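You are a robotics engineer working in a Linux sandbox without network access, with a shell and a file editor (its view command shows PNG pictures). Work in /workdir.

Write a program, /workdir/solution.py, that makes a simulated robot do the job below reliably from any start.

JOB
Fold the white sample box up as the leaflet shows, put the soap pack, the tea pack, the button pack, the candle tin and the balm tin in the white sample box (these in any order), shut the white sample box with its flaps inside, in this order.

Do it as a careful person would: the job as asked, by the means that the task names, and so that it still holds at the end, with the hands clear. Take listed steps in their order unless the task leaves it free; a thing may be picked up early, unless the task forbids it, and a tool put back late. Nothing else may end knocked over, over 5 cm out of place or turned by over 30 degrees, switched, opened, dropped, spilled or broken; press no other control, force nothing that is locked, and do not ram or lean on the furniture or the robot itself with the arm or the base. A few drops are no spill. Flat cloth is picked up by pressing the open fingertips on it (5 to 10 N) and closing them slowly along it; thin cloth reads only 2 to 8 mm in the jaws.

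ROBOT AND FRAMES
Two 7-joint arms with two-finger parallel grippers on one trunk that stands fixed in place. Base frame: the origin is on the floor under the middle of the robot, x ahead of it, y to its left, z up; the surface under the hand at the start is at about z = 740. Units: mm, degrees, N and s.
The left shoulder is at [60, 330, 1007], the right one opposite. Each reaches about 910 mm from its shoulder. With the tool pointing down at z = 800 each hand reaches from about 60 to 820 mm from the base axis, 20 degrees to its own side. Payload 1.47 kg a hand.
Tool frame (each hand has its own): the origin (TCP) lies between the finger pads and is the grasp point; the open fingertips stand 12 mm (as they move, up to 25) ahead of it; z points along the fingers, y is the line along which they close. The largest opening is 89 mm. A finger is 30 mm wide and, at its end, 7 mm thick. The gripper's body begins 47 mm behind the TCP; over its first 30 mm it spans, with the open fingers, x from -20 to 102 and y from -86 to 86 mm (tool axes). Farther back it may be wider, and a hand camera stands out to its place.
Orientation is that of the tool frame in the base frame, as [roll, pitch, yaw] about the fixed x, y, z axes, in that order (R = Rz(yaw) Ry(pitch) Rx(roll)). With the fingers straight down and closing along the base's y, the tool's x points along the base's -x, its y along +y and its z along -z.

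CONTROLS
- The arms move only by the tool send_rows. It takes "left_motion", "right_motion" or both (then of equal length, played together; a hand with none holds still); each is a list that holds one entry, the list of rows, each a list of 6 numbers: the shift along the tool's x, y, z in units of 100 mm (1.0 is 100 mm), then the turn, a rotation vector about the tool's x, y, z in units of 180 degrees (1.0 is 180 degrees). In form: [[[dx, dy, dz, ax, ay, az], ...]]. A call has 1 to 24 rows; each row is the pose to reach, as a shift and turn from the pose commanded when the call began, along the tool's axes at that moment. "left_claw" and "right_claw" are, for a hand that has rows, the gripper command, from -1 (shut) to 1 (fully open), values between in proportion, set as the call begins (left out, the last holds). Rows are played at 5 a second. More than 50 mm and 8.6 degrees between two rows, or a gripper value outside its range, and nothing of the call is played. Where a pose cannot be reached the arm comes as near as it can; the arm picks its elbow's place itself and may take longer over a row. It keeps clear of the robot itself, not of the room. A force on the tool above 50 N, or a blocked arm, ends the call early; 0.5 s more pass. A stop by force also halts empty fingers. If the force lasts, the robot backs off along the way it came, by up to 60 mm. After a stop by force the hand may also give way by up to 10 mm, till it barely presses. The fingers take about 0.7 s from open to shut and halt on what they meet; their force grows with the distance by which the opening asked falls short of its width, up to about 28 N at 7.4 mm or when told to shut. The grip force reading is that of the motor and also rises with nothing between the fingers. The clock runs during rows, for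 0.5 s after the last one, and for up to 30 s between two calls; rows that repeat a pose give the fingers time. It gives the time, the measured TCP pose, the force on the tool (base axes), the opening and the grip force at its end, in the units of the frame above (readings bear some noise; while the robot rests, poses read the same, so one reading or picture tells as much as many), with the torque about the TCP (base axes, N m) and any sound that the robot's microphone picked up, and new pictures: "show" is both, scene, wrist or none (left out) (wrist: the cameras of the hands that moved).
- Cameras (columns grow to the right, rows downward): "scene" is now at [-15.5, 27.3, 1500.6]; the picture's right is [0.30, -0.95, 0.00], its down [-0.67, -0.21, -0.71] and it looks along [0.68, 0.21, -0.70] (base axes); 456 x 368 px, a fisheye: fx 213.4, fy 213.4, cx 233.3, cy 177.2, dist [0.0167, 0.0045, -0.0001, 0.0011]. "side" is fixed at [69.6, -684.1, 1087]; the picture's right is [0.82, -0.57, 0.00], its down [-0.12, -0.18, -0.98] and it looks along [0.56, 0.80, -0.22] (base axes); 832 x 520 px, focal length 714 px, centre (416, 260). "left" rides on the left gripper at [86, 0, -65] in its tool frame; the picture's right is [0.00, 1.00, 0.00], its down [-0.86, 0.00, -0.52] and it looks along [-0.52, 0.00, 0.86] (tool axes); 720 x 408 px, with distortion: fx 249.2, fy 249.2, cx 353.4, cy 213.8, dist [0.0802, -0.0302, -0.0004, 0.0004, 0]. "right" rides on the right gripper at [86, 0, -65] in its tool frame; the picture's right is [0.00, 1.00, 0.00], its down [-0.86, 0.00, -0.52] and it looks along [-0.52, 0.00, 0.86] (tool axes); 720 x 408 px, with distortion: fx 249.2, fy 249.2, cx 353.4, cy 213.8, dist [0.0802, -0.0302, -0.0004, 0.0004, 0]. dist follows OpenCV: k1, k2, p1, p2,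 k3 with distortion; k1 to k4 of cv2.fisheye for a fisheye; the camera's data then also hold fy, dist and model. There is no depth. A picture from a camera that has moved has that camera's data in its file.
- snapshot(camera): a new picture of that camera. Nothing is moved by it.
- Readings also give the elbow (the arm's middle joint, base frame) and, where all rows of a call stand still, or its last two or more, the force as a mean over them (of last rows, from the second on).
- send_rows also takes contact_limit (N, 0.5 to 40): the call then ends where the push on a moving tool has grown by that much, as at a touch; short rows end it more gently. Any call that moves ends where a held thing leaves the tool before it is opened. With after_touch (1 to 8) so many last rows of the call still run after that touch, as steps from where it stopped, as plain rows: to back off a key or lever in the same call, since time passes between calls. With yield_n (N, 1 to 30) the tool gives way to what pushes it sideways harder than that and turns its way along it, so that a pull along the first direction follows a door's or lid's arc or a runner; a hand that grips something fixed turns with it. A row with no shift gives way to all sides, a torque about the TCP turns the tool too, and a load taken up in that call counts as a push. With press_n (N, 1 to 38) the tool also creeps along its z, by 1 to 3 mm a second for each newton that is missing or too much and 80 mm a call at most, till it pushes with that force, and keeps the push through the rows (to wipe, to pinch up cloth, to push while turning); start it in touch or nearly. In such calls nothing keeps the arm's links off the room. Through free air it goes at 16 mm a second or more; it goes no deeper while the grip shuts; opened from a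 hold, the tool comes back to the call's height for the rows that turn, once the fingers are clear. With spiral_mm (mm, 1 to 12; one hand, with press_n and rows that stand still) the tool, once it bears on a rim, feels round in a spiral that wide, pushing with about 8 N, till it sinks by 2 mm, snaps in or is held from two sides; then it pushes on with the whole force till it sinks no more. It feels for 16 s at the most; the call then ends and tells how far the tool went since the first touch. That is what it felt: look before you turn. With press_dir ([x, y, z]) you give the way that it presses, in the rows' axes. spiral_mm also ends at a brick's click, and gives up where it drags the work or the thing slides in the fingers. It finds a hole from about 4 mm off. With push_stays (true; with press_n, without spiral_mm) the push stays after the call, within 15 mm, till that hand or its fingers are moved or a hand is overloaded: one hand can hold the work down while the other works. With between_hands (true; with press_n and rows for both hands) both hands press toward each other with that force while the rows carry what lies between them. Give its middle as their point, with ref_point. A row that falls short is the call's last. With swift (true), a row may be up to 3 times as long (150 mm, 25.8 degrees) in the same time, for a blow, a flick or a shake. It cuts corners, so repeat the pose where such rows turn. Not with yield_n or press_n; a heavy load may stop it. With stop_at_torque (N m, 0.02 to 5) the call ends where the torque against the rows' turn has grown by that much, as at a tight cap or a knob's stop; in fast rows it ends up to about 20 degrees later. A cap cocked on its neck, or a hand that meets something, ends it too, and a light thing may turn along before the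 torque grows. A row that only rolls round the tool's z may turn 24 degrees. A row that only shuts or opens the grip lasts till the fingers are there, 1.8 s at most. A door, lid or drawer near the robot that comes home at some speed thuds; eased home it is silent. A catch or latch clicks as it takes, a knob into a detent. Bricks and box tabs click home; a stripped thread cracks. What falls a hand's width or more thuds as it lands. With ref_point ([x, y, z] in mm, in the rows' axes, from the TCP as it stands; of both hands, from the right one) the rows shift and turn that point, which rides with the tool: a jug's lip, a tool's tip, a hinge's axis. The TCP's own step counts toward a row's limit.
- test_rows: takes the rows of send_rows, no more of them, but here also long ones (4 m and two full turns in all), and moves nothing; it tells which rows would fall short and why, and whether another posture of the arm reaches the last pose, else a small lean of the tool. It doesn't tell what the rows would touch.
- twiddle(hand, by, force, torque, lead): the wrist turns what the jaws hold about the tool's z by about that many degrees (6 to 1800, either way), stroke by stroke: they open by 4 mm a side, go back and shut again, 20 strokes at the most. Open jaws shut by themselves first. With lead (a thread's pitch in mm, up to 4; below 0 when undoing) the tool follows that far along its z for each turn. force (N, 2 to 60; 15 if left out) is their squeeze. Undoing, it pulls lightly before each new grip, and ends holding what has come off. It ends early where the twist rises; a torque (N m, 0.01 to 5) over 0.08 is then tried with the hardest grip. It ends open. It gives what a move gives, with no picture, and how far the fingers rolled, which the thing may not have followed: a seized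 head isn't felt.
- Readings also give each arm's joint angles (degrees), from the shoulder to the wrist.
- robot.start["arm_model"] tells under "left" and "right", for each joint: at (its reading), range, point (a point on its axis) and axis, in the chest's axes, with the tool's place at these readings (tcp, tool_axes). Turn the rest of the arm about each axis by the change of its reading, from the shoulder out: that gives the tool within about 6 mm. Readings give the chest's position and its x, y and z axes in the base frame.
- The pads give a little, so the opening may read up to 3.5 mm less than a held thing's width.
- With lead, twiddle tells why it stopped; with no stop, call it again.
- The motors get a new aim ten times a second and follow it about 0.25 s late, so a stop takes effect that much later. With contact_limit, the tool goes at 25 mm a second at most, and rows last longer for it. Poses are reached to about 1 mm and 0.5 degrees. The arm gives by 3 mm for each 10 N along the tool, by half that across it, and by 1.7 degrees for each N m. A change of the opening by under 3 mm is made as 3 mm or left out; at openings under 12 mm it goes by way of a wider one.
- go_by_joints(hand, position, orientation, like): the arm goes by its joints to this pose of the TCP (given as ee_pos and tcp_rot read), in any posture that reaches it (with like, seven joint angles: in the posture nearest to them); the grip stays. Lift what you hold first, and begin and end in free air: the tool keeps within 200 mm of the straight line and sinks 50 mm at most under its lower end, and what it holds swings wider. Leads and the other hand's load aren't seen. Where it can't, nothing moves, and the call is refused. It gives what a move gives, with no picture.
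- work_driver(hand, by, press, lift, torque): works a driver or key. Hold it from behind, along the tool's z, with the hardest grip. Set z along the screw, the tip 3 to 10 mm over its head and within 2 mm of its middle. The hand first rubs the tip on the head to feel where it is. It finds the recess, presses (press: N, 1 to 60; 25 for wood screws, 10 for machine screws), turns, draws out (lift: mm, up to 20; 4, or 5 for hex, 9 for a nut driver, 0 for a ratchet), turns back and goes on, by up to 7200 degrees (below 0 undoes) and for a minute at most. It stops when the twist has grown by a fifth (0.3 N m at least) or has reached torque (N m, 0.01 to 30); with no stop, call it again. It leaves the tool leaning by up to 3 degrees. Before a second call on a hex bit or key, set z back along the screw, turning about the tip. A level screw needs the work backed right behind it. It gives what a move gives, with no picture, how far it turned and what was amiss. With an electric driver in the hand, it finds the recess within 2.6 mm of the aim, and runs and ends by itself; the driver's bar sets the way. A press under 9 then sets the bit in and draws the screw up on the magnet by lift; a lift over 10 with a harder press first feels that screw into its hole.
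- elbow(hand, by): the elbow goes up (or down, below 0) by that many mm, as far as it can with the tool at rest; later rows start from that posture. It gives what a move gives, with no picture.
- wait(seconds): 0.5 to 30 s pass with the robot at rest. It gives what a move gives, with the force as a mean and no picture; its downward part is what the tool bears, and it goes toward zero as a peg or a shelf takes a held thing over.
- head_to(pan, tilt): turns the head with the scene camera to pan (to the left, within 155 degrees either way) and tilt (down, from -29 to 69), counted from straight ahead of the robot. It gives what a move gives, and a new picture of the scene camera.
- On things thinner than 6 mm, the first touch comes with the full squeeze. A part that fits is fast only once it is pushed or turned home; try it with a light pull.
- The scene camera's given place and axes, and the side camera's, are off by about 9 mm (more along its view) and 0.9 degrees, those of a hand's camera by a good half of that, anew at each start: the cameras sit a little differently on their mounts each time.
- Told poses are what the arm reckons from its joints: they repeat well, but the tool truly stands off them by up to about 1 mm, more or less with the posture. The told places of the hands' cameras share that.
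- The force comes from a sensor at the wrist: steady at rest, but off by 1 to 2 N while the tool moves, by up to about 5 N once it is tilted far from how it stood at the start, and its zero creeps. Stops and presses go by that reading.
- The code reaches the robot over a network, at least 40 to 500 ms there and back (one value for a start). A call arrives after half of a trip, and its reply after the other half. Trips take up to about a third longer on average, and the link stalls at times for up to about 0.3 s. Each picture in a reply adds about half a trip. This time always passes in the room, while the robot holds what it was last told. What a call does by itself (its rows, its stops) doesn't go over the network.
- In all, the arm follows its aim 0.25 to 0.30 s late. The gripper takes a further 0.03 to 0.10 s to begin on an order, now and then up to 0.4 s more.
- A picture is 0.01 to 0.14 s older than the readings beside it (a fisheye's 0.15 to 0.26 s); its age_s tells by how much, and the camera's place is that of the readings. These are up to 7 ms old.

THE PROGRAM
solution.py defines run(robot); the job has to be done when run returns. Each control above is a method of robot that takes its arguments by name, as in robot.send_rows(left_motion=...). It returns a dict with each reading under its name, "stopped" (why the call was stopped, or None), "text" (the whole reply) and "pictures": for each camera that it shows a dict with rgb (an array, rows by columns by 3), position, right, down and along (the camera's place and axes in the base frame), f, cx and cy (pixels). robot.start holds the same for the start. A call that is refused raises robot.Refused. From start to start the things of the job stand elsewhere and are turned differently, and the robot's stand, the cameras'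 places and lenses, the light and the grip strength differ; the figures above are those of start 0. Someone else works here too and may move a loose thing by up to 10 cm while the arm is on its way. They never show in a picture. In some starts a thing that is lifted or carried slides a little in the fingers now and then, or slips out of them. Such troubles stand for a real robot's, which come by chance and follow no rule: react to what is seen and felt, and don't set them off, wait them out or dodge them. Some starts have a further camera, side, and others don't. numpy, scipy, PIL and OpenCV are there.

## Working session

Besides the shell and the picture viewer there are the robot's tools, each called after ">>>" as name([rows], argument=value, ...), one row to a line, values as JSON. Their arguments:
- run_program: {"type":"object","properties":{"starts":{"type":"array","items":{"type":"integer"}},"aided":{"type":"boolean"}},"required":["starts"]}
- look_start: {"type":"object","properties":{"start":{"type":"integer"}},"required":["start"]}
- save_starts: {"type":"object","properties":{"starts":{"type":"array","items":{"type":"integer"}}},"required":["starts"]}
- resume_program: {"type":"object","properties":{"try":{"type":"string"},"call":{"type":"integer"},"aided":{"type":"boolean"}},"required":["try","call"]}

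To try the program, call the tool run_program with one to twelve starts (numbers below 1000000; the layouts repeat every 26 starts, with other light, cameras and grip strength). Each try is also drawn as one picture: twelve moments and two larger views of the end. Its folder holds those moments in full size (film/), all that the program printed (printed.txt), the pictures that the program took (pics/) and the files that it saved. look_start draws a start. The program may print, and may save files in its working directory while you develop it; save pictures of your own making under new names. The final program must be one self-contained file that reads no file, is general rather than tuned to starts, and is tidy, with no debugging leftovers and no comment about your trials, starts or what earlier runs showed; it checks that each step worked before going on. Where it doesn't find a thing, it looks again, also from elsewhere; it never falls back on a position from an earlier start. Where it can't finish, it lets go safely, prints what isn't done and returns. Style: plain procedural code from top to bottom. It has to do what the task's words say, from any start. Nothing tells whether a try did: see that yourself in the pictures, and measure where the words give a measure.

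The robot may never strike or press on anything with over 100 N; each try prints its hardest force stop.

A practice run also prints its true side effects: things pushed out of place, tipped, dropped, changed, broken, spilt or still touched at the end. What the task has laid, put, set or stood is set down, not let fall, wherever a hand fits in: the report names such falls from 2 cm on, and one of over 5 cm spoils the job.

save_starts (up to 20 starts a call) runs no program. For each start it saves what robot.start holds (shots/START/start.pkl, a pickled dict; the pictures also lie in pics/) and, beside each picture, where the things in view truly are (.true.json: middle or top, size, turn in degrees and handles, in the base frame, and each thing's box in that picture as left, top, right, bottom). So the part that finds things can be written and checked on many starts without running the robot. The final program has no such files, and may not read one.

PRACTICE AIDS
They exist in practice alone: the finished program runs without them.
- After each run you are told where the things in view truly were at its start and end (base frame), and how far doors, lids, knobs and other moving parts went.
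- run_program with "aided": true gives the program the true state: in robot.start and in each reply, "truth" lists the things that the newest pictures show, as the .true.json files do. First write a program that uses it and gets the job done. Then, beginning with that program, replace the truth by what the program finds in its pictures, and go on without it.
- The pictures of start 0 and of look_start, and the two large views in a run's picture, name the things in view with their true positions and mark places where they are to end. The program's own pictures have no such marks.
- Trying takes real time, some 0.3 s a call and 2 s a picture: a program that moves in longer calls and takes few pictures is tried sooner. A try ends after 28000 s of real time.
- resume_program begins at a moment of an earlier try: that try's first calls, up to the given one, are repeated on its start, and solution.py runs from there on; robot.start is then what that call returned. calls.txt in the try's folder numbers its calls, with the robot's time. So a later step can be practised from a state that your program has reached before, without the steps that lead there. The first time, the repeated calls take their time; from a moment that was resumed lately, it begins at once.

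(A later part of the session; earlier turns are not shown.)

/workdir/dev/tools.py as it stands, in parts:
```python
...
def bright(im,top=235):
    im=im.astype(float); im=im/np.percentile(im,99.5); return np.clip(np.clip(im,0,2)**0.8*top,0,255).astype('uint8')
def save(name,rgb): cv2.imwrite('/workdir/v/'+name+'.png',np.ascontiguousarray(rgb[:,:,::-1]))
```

>>> resume_program(try="045_start2", call=406, aided=true)

```text
start 2: the program ran to its end; ended at 1123 s after 118 calls; force stops 0; side effects: sample box roll is still touched; sample box lid is still touched; picture: runs/050_start2/film.png
truly, at the start (base frame, mm): white sample box middle [526.0, 308.0, 741.0], turned 76.0 degrees; soap pack middle [533.0, 99.0, 749.0], turned 114.0 degrees; white sample box inside top [524.0, 308.0, 743.0], turned 76.0 degrees; tea pack middle [625.0, -1.0, 749.0], turned -108.0 degrees; button pack middle [730.0, 57.0, 748.0], turned 46.0 degrees; candle tin middle [731.0, -41.0, 749.0], turned 116.0 degrees; balm tin middle [840.0, -19.0, 749.0], turned 24.0 degrees; white sample box left back ear middle [400.0, 222.0, 741.0], turned to 0.0 degrees (shut 90.0, open 0.0); cap rail middle [644.0, -705.0, 749.0], turned -179.0 degrees; white sample box left side middle [499.0, 198.0, 741.0], turned to -0.0 degrees (shut 90.0, open 0.0); white sample box left lid wing middle [303.0, 257.0, 741.0], turned to 0.0 degrees (shut 90.0, open 0.0); white sample box back wall middle [425.0, 332.0, 741.0], turned to -0.0 degrees (shut 90.0, open 0.0); white sample box lid middle [330.0, 355.0, 741.0], turned to -0.0 degrees (shut 90.0, open 0.0); cap rail middle [644.0, -767.0, 749.0], turned -180.0 degrees; long strip middle [644.0, -833.0, 779.0], turned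 -180.0 degrees; white sample box left front ear middle [599.0, 174.0, 741.0], turned to -0.0 degrees (shut 90.0, open 0.0)
truly, at the end (base frame, mm): white sample box middle [465.0, -135.0, 741.0], turned -1.0 degrees; soap pack middle [409.0, -158.0, 752.0], turned 89.0 degrees; tea pack middle [518.0, -156.0, 752.0], turned 89.0 degrees; button pack middle [463.0, -156.0, 751.0], turned -2.0 degrees; candle tin middle [432.0, -98.0, 752.0], turned 84.0 degrees; balm tin middle [498.0, -98.0, 752.0], turned 8.0 degrees; white sample box wall top middle [464.0, -208.0, 794.0], turned to 90.0 degrees (shut 90.0, open 0.0); white sample box lid middle [466.0, -106.0, 849.0], turned to 40.1 degrees (shut 90.0, open 0.0); white sample box front wall middle [464.0, -211.0, 768.0], turned to 90.1 degrees (shut 90.0, open 0.0); white sample box inner wall middle [464.0, -204.0, 768.0], turned to 89.2 degrees (shut 90.0, open 0.0); white sample box lid flap middle [464.0, -170.0, 890.0], turned to 84.3 degrees (shut 90.0, open 0.0); white sample box right lid wing middle [550.0, -124.0, 838.0], turned to 83.6 degrees (shut 90.0, open 0.0); white sample box left lid wing middle [380.0, -121.0, 838.0], turned to 79.2 degrees (shut 90.0, open 0.0); white sample box back wall middle [467.0, -58.0, 768.0], turned to 90.7 degrees (shut 90.0, open 0.0); white sample box left side middle [378.0, -133.0, 768.0], turned to 89.2 degrees (shut 90.0, open 0.0); white sample box right side middle [552.0, -136.0, 768.0], turned to 89.2 degrees (shut 90.0, open 0.0)
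truly, parts that move: white sample box left back ear turns from 90 (shut) to 0 (open) degrees: 0 at the start, 0 to 88.4 on the way, 88.4 at the end; white sample box left side turns from 90 (shut) to 0 (open) degrees: -0 at the start, -0 to 89.9 on the way, 89.2 at the end; white sample box left lid wing turns from 90 (shut) to 0 (open) degrees: 0 at the start, 0 to 81.7 on the way, 79.2 at the end; white sample box back wall turns from 90 (shut) to 0 (open) degrees: -0 at the start, -0 to 90.7 on the way, 90.7 at the end; white sample box lid turns from 90 (shut) to 0 (open) degrees: -0 at the start, -0 to 40.1 on the way, 40.1 at the end; white sample box left front ear turns from 90 (shut) to 0 (open) degrees: -0 at the start, -0 to -0 on the way, -0 at the end; white sample box wall top turns from 90 (shut) to 0 (open) degrees: 90.3 at the start, 90 to 90.3 on the way, 90 at the end; white sample box front wall turns from 90 (shut) to 0 (open) degrees: 89.5 at the start, 89.5 to 90.1 on the way, 90.1 at the end
== pack @406 t=911 cpu 1
box [ 462.  -132.9   -0. ] 0.82 err [-1.   0.1 -0. ] LS=90 RS=89 LB=88 RB=89 FW=90 WT=90 IW=89 BW=42 FL=84 @409
soap p [ 690.2 -401.5   66.2] 0.97 err [1.2 1.5 0.2] right -115 0 40 @413
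held 40.1
  set down 0.97 [-1.5 -1.2  0.2]
box [ 462.3 -132.7    0. ] 0.83 err [-0.7  0.3  0. ] LW=82 RW=83 @424
soap p [ 426.1 -157.1   89.8] 0.87 err [ 1.1  0.9 -0.2] @426
tea pa [ 691.  -299.1   43.8] 0.83 err [ 2.   1.9 -0.2] right 44 0 44 @430
held 43.1
  set down 0.84 [-1.3 -1.4  0.2]
box [ 462.8 -132.7   -0. ] 0.83 err [-0.2  0.3 -0. ] RF=90 @442
tea pa [ 498.7 -154.2   88. ] 0.74 err [ 1.7 -1.2 -2. ] @444
button [ 567.4 -399.   187.9] 1.00 err [ 1.4  1.  -0.1] right 8 0 36 @456
held 35.5
  set down 0.49 [-1.1 -1.1  0.2]
box [ 462.4 -132.5   -0.2] 0.87 err [-0.6  0.5 -0.2]  @467
button [ 462.9 -154.5   -1.8] 0.67 err [ 1.9 -0.5 -0.8] @469
candle [ 568.6 -297.9    1.7] 0.98 err [1.6 2.1 0. ] right -83 0 45 @473
held 44.8
  set down 0.74 [-0.8 -0.9 -0.3]
box [ 462.2 -132.3   -0.1] 0.84 err [-0.8  0.7 -0.1]  @484
candle [430.2 -89.6   3.9] 0.55 err [ 1.2  6.4 -0. ] @486
balm t [ 469.4 -299.7   -6.7] 0.78 err [ 1.4  0.3 -0. ] right -90 0 45 @490
held 44.5
  set down 0.84 [-1.2 -1.3  0.1]
box [ 462.2 -132.4   -0.1] 0.82 err [-0.8  0.6 -0.1]  @501
balm t [494.9 -94.4  18. ] 0.45 err [-0.1  0.6  0. ] @503
soap p [ 408.5 -155.4   90.4] 0.54 err [0.5 1.6 0.4] @505
tea pa [ 518.7 -153.5   89.4] 0.44 err [ 2.7 -0.5 -0.6] @507
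button [ 462.6 -154.1  179.6] 0.73 err [ 0.6 -0.1  0.6] @509
candle [431.1 -93.8   2.3] 0.47 err [ 2.1  2.2 -0. ] @511
balm t [494.8 -94.4  18.4] 0.50 err [-0.2  0.6  0. ] @513
== shut @513 t=1100 cpu 4
  lid 15 l [ -0.2  62.1 161. ] F[0. 1. 1.] r [  1.  -79.1  54.7] F[-1. -2.  9.] 
  lid 30 l [ -0.6  42.5 139.3] F[0. 1. 1.] r [  1.  -79.1  54.7] F[-1. -2.  8.] 
  lid 45 l [  0.5  34.3 120.1] F[-2.  6.  8.] r [  1.  -79.2  54.7] F[-1. -2.  8.] BW=91 LID=40 LW=80
  lid 55 l [  3.1  32.2 120.8] F[-7. 14. 31.] r [  1.5 -80.4  54.7] F[ 0. -4.  7.] 
Not done: the lid is stuck
```

```bash
cd /workdir/dev; ls ../runs/050*/film ../runs/050*/pics | tail -30 | tr '\n' ' '; grep -n "def close\|def shut" -A45 lib.py m4.py 2>/dev/null | head -90
```

```text
519_right.json 519_right.png 531_right.json 531_right.png 533_right.json 533_right.png 537_right.json 537_right.png 548_right.json 548_right.png 550_right.json 550_right.png 554_right.json 554_right.png 566_right.json 566_right.png 568_right.json 568_right.png 570_right.json 570_right.png 572_right.json 572_right.png 574_right.json 574_right.png 576_right.json 576_right.png 578_right.json 578_right.png 588_left.json 588_left.png 
```

View /workdir/runs/050_start2/film.png

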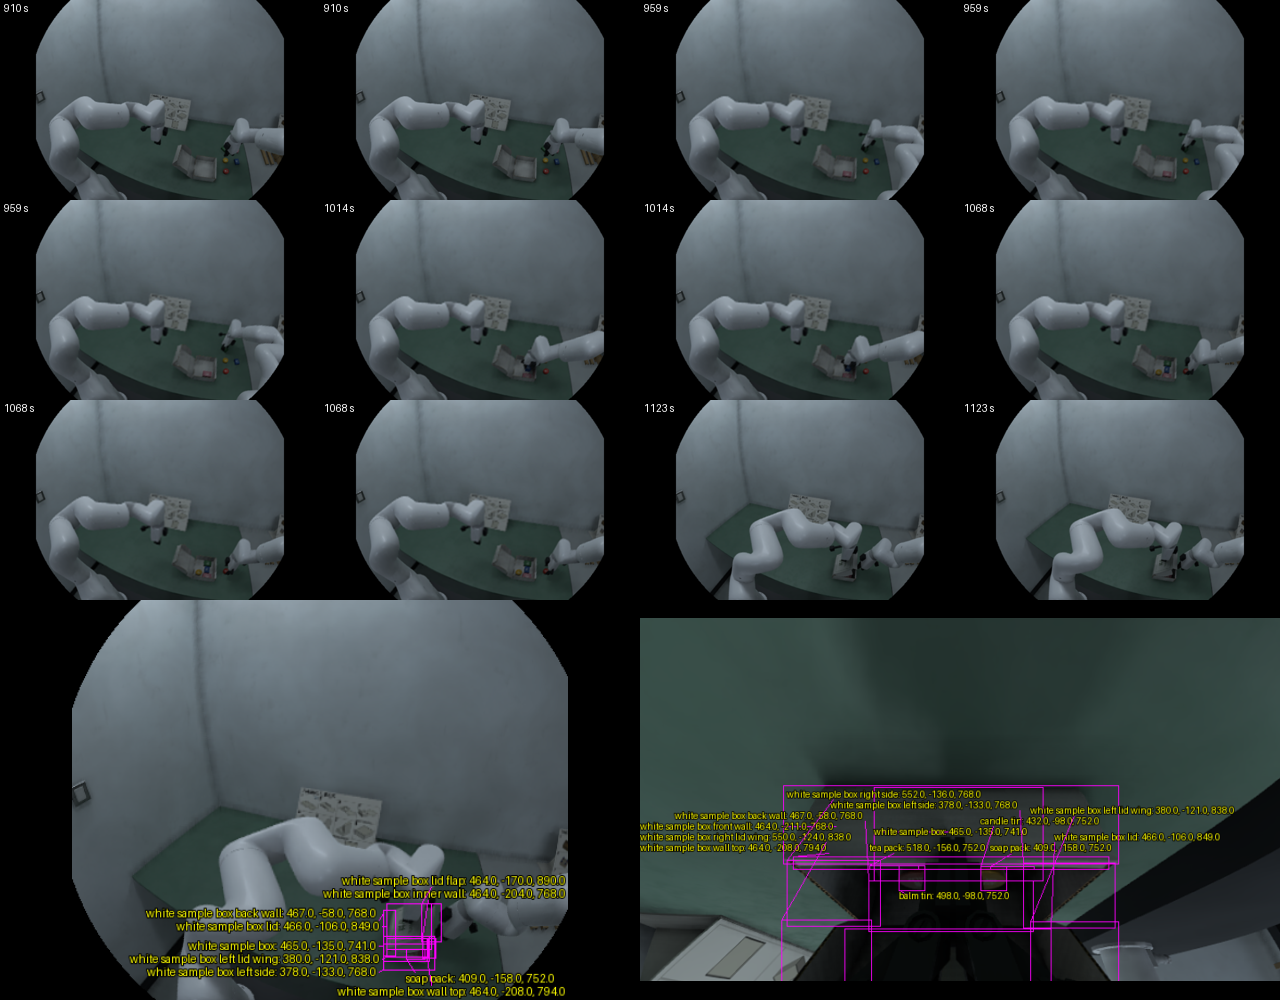

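```bash
cd /workdir/dev; ls ../runs/050*/ ../runs/050*/film | tr '\n' ' '; python3 - <<'E'
from tools import *
import glob
a=cv2.imread('/workdir/runs/050_start2/pics/588_left.png')[:,:,::-1]
fs=sorted(glob.glob('/workdir/runs/050_start2/film/*'))
print(fs)
save('m',cv2.resize(bright(a),None,fx=1.8,fy=1.8,interpolation=cv2.INTER_CUBIC))
E
cat ../runs/034*/printed.txt | tail -30; cat ../runs/034*/solution.py 2>/dev/null | tail -45
```

```text
../runs/050_start2/: calls.txt film film.png pics printed.txt solution.py stage_pack.pkl stage_shut.pkl  ../runs/050_start2/film: 00_910s.png 01_910s.png 02_959s.png 03_959s.png 04_959s.png 05_1014s.png 06_1014s.png 07_1068s.png 08_1068s.png 09_1068s.png 10_1123s.png 11_1123s.png ['/workdir/runs/050_start2/film/00_910s.png', '/workdir/runs/050_start2/film/01_910s.png', '/workdir/runs/050_start2/film/02_959s.png', '/workdir/runs/050_start2/film/03_959s.png', '/workdir/runs/050_start2/film/04_959s.png', '/workdir/runs/050_start2/film/05_1014s.png', '/workdir/runs/050_start2/film/06_1014s.png', '/workdir/runs/050_start2/film/07_1068s.png', '/workdir/runs/050_start2/film/08_1068s.png', '/workdir/runs/050_start2/film/09_1068s.png', '/workdir/runs/050_start2/film/10_1123s.png', '/workdir/runs/050_start2/film/11_1123s.png']
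box [463.0, -115.0, 741.0] 1.0
R [  1.2 -64.4  60.1] [-0.8  0.7  7.6]
95 | LID=6 LW=83 RW=85 FL=80 bw~91 | box [ 1. -0.  2.] 0 tilt 1 l [  0.1  74.7 167.7] F[-0.2 -0.2 -0.3]
15 | LID=14 LW=83 RW=85 FL=80 bw~91 | box [ 1. -0.  2.] 0 tilt 0 l [  0.2  62.2 160.2] F[-0.5  0.3  0.5] r [  1.3 -78.7  54.4] F[-0.9  0.   8.7]
30 | LID=29 LW=83 RW=85 FL=80 bw~91 | box [ 1. -0.  2.] 0 tilt 0 l [  0.6  42.7 138.4] F[0.2 0.2 1. ] r [  1.5 -78.5  54.4] F[-0.9  0.4  8.8]
45 | BW=90 LID=44 LW=85 RW=85 FL=80 bw~90 | box [ 1. -0.  2.] 0 tilt 0 l [ -0.1  32.7 113.4] F[-0.6  0.2  1.3] r [  1.5 -78.6  54.3] F[-0.7  0.3  8.7]
60 | BW=90 LID=59 LW=87 RW=87 FL=80 bw~90 | box [ 1. -0.  1.] 0 tilt 0 l [-0.1 27.4 93.9] F[-0.2 -0.9  1.7] r [  1.5 -78.7  54.3] F[-0.8  0.2  8.5]
68 | BW=90 LID=61 LW=87 RW=87 FL=80 bw~90 | box [ 2. -0.  1.] 0 tilt 0 l [ 0.6 25.4 90.8] F[-4.8  7.4 11.3] r [  1.9 -80.5  53.8] F[ 0.2 -3.   5.8]
73 | BW=90 LID=72 LW=87 RW=87 FL=101 bw~91 | box [ 2. -0.  1.] 0 tilt 0 l [-0.1 20.4 78.3] F[-0.4  0.   2.1] r [  1.8 -80.6  53.5] F[ 0.4 -2.8  8. ]
77 | BW=90 LID=75 LW=88 RW=88 FL=100 bw~90 | box [ 2. -0.  1.] 0 tilt 0 l [ 0.3 18.9 73.7] F[-0.3 -0.3  2.5] r [  1.8 -80.4  53.5] F[ 0.7 -2.9  7.4]
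84 | BW=90 LID=82 LW=88 RW=88 FL=96 bw~92 | box [ 2. -4.  1.] 0 tilt 0 l [ 0.2 12.  65.1] F[-0.7 -0.1  1.9]
90 | BW=90 LID=89 LW=88 RW=88 FL=91 bw~93 | box [ 2. -7.  1.] 0 tilt 0 l [ 0.1  6.7 56.5] F[0.3 0.1 1.7]
pressed | BW=90 LID=93 LW=88 RW=88 FL=88 bw~92 | box [ 2. -7.  1.] 0 tilt 0 l [ 0.6  7.4 52.9] F[-1.9 -1.2 14.7]
free | BW=90 LID=93 LW=88 RW=88 FL=87 bw~92 | box [ 2. -6.  1.] 0 tilt 0 
later | BW=90 LID=93 LW=88 RW=88 FL=87 bw~92 | box [ 2. -6.  1.] 0 tilt 0 
        t = np.radians(a); return pose([0, 76.5-r*np.sin(t)+1.3*np.cos(t), 54.5+r*np.cos(t)+1.3*np.sin(t)], ori(90, lean, 90), PT)
    for a, r, lean in ((15, 115, 22), (30, 100, 15), (45, 85, 8), (60, 75, 0), (68, 75, 0), (73, 75, 0), (77, 75, 0)):
        go(L, at(a, r, lean), step=8); state(a, ('left', 'side'), hands=(L, Rr))
        if np.linalg.norm(fbox(L)) > 20: raise SystemExit
    go(Rr, [pose([0,-80,70], RR, PT), pose([0,-130,110], RR, PT)], step=15)
    for a, r in ((84, 80), (90, 85)):
        go(L, at(a, r, 0), step=5); state(a, ('left', 'side'), hands=(L,))
    pin(L, 15); note(S['robot'].wait(seconds=10)); state('pressed', ('left', 'side'), hands=(L,))
    up(L, 150, 10); state('free', ('left', 'side'))
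    note(S['robot'].wait(seconds=20)); state('later', ('left', 'side'))
def about_bw(a):
    """rigid motion of the lid in the box frame when the back wall stands at a"""
    Q = about([1,0,0], a); c = np.array([0, 76.5, 1.3])
    return lambda p, R: pose(c + Q @ (np.array(p, float)-c), Q @ R)
def raise_lid2():
    RH = ori(-90, 20, -90)
    travel(Rr, pose([0,-73,110], RH)); go(Rr, pose([0,-73,65], RH), claw=-1); go(Rr, pose([0,-73,45], RH), contact_limit=2); pin(Rr, 10); print('R', tipbox(Rr), fbox(Rr))
    R = ori(180, 10, 90); p = [0, 272.7+25*np.sin(np.radians(10)), 26]
    go(L, pose([0, 290, 100], ori(90))); go(L, pose([0, 290, 100], R), claw=claw_of(40)); go(L, pose(p, R), step=20)
    go(L, [pose(p, R)]*3, claw=-1); state('pinch', ('left',), hands=(L,)); print(S['last']['left_gripper_width'])
    for a0, a1 in ((0, 25), (25, 55)):
        go(L, [about_bw(a)(p, R) for a in np.linspace(a0, a1, 8)]); state(a1, ('left', 'scene'), hands=(L, Rr))
    note(S['robot'].wait(seconds=4))
    go(L, [about_bw(a)(p, R) for a in np.linspace(55, 35, 5)]); state(35, ('left', 'scene'), hands=(L, Rr))
    go(L, [about_bw(35)(p, R)]*2, claw=claw_of(40)); go(L, about_bw(35)([0, 285, 80], R)); state('free', ('left', 'scene'), hands=(L, Rr))
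    P, o = frame(90, (0,76.5)); R = ori(90, 40, 90)
    go(L, [pose([0, 270, 190], ori(135)), pose([0, 300, 150], R, PT), pose(P(205*np.cos(.35), 205*np.sin(.35)), R, PT)]); state('behind', ('left', 'scene'), hands=(L, Rr))
    for a0, a1 in ((20, 50), (50, 80), (80, 94)):
        go(L, [pose(P(175*np.cos(t), 175*np.sin(t)), R, PT) for t in np.radians(np.linspace(a0, a1, 6))], step=15); state(a1, ('left', 'scene'), hands=(L,))
    note(S['robot'].wait(seconds=8))
    go(L, [pose(P(175*np.cos(t), 175*np.sin(t)), R, PT) for t in np.radians(np.linspace(94, 40, 9))], step=20); state('free', ('left', 'scene'), hands=(L,))
    up(Rr, 110); where('box')
def push_lid():
    RH = ori(-90, 20, -90)
    go(Rr, pose([0,-73,65], RH), claw=-1); go(Rr, pose([0,-73,45], RH), contact_limit=2); pin(Rr, 10)
    P, o = frame(90, (0,76.5)); R = ori(90, 35, 90)
    go(L, [pose([0, 300, 150], R, PT), pose([0, 290, 25], R, PT), pose([0, 250, 25], R, PT)], claw=-1); state('behind', ('left', 'side'), hands=(L, Rr))
    for a0, a1 in ((10, 30), (30, 55), (55, 80), (80, 94)):
        go(L, [pose(P(175*np.cos(t), 175*np.sin(t)), R, PT) for t in np.radians(np.linspace(a0, a1, 6))], step=15); state(a1, ('left', 'side'), hands=(L,))
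    note(S['robot'].wait(seconds=8))
    go(L, [pose(P(175*np.cos(t), 175*np.sin(t)), R, PT) for t in np.radians(np.linspace(94, 35, 9))], step=20); state('free', ('left', 'side'), hands=(L,))
    up(Rr, 110); where('box')
def run(robot):
    begin(robot); where('box'); S['quiet'] = ('LS','RS','LF','RF','LB','RB','FW','WT','IW')
    shut(); snap('side')
```

View /workdir/v/m.png

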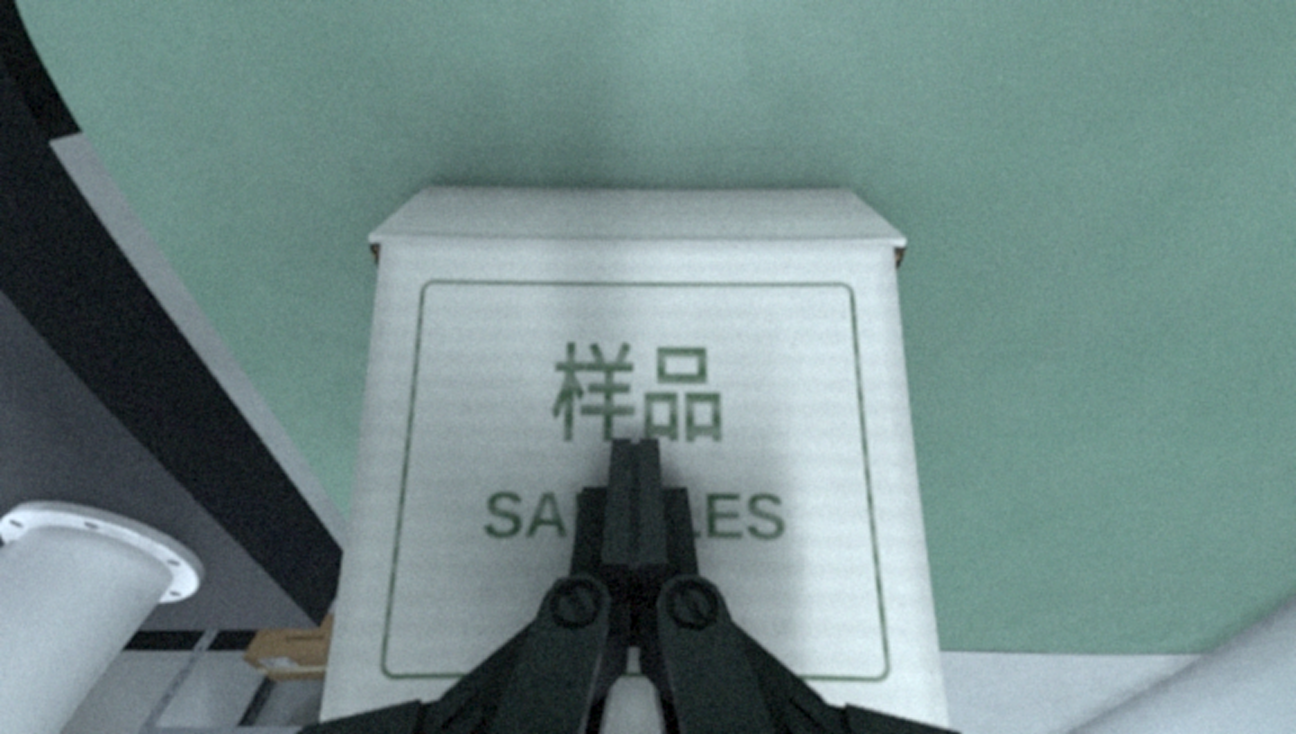

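```bash
cd /workdir; grep -h "STOP" runs/*/printed.txt | sed 's/@[0-9]*//' | cut -c1-150 | sed 's/[0-9.]\+/N/g' | sort | uniq -c | sort -rn | head -20; ls runs/04[0-5]*/stage* | tr '\n' ' '; cat runs/045*/printed.txt | cut -c1-170 | tail -60
```

```text
      4 STOP  stopped in row N (left hand): the force on the tool passed its limit at N N (the readings are from after the 
      2 STOP  stopped in row N (right hand): the held thing left the tool; the commanded pose is now the measured one
runs/040_start2/stage_fold_sides.pkl runs/041_start2/stage_fold_ears.pkl runs/041_start2/stage_fold_front.pkl runs/041_start2/stage_fold_sides.pkl runs/041_start2/stage_square_sides.pkl runs/042_start2/stage_fold_ears.pkl runs/042_start2/stage_fold_front.pkl runs/042_start2/stage_square_sides.pkl runs/043_start2/stage_fold_ears.pkl runs/043_start2/stage_fold_front.pkl runs/043_start2/stage_square_sides.pkl runs/044_start2/stage_fold_front.pkl runs/045_start2/stage_end.pkl runs/045_start2/stage_fold_front.pkl runs/045_start2/stage_fold_lid_flaps.pkl runs/045_start2/stage_raise_back.pkl runs/045_start2/stage_tray_to_the_right.pkl == fold_front @271 t=596 cpu 1
  scoop r [   1.2 -193.9   12.2] F[ -2. -15.   2.] l [-0.2 32.4  7.9] F[-1.  3. 30.] 
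  up r [ -0.8 -91.8  88.1] F[-1. -2.  2.] l [-0.1 32.6  7.9] F[-1.  3. 30.] LS=90 RS=86 LF=89 LB=88 RB=89 FW=73 WT=16 IW=20
  bent r [  0.  -47.9  60.2] F[-3. -4.  8.] l [-0.1 32.6  7.9] F[-1.  3. 30.] LF=91 RF=93 FW=91 WT=63 IW=22
  roll 53 r [ -0.4 -55.1  49.3] F[-2. -1.  2.] IW=20
  roll 50 r [  0.  -54.6  41.2] F[-1. -1.  2.] WT=76 IW=22
  roll 46 r [ -0.2 -56.1  32.6] F[-1. -0.  2.] WT=92
  roll 40 r [ -0.2 -58.6  27.3] F[-1. -0.  4.] RF=90 FW=88 WT=97 IW=32
  roll 29 r [ -0.7 -62.1  21.5] F[-1.  1.  3.] IW=51
  roll 22 r [ -0.4 -65.3  20.6] F[-2.  3.  4.] IW=62
  drawn 19.2 r [ -0.6 -72.6  23.1] F[-1. -1.  1.] RS=90 WT=87 IW=77
  drawn 18.1 r [ -0.7 -73.   26. ] F[-1. -1.  0.] WT=82 IW=84
  drawn 16.0 r [  0.4 -73.7  30.1] F[-1. -1. -1.] WT=77 IW=92
  drawn 13.7 r [  0.4 -72.8  34.3] F[-1. -1.  0.] WT=72 IW=101
  pinched 9.1 r [ -0.5 -73.9   9.9] F[-1. -1. -0.] RS=88 FW=90 WT=70 IW=110
  >> heard: click, click @318
  top r [  0.6 -72.2  56.9] F[-1. -1. -0.] 
  pressed 2 r [  0.6 -71.9  55.3] F[-2.  0. 29.] WT=91 IW=88
box [449.5  51.1  -2.4] 0.98 err [-0.5 -0.9 -0.4]  @325
== tray_to_the_right @325 t=694 cpu 1
box [ 472.2 -125.5   -0.1] 0.99 err [-0.8 -0.5 -0.1]  @334
== fold_lid_flaps @334 t=710 cpu 2
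  lifted l [-121.7  216.    36.8] F[-7.  1.  5.] r [ 55.4 215.1   2.6] F[ 1. -0. 30.] 
  over l [-70.8 214.2  25.7] F[-0. -0.  4.] r [ 55.4 215.1   2.6] F[ 1. -0. 30.] LW=138
box [ 467.8 -128.6   -0.2] 0.99 err [-0.2 -0.6 -0.2] LW=82 @351
  seen ('wing', -1) [    0. -1431. -4232.]
  lifted r [114.7 211.7  39.5] F[ 4. -4.  4.] l [-54.8 214.4   3. ] F[-3.  5. 34.] 
  over r [ 70.9 214.2  24.1] F[ 1. -3.  2.] l [-54.8 214.3   3. ] F[-3.  5. 34.] RW=139
box [ 462.3 -130.    -0.5] 0.95 err [-0.7 -1.  -0.5] RW=83 @366
  seen ('wing', 1) [    0. -1371. -3832.]
  lifted l [ -0.2 311.   37. ] F[-0.  5.  3.] r [  0.  154.2   6.7] F[-4. -1. 33.] 
  over l [ -0.4 260.9  24.3] F[2. 2. 2.] r [  0.1 154.1   6.7] F[-4. -1. 33.] FL=142
box [ 464.  -134.2    0.6] 0.93 err [ 1.  -2.2  0.6] FL=85 @384
  seen flap [    0. -2532. -6985.]
== raise_back @384 t=846 cpu 3
gap 77 @391
miss @391 left 10.4 3.0 [ 54.  42.  -4.  69. -27. 109.  52.] ['left hand out of reach, approached as far as the arm can: row 12 (row 12: the arm would meet the other arm;
  lifted 3.2 l [ -0.7 171.  177.8] F[-1.  3.  1.] r [ -1.2 -19.6   5.2] F[-2. -1. 11.] 
gap 78 @393
miss @393 left 10.6 2.5 [ 38.  13.  -4. 118. -16.  60.  44.] []
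miss @394 left 11.3 2.9 [ 38.  12.  -4. 119. -15.  60.  44.] []
  seen back [     0.  -6736.  -5556. -11476.]
back 16
  upright l [ -0.   77.7 167.1] F[1. 1. 0.] r [ -1.2 -20.1   5.1] F[-2. -2. 11.] 
box [ 461.7 -131.4    1.5] 0.90 err [-1.3  1.6  1.5]  @406
  seen back [     0.  -2079.   -708.  -1650.  -5268.  -9447. -11595.]
back 42
== end @406 t=910 cpu 3
```

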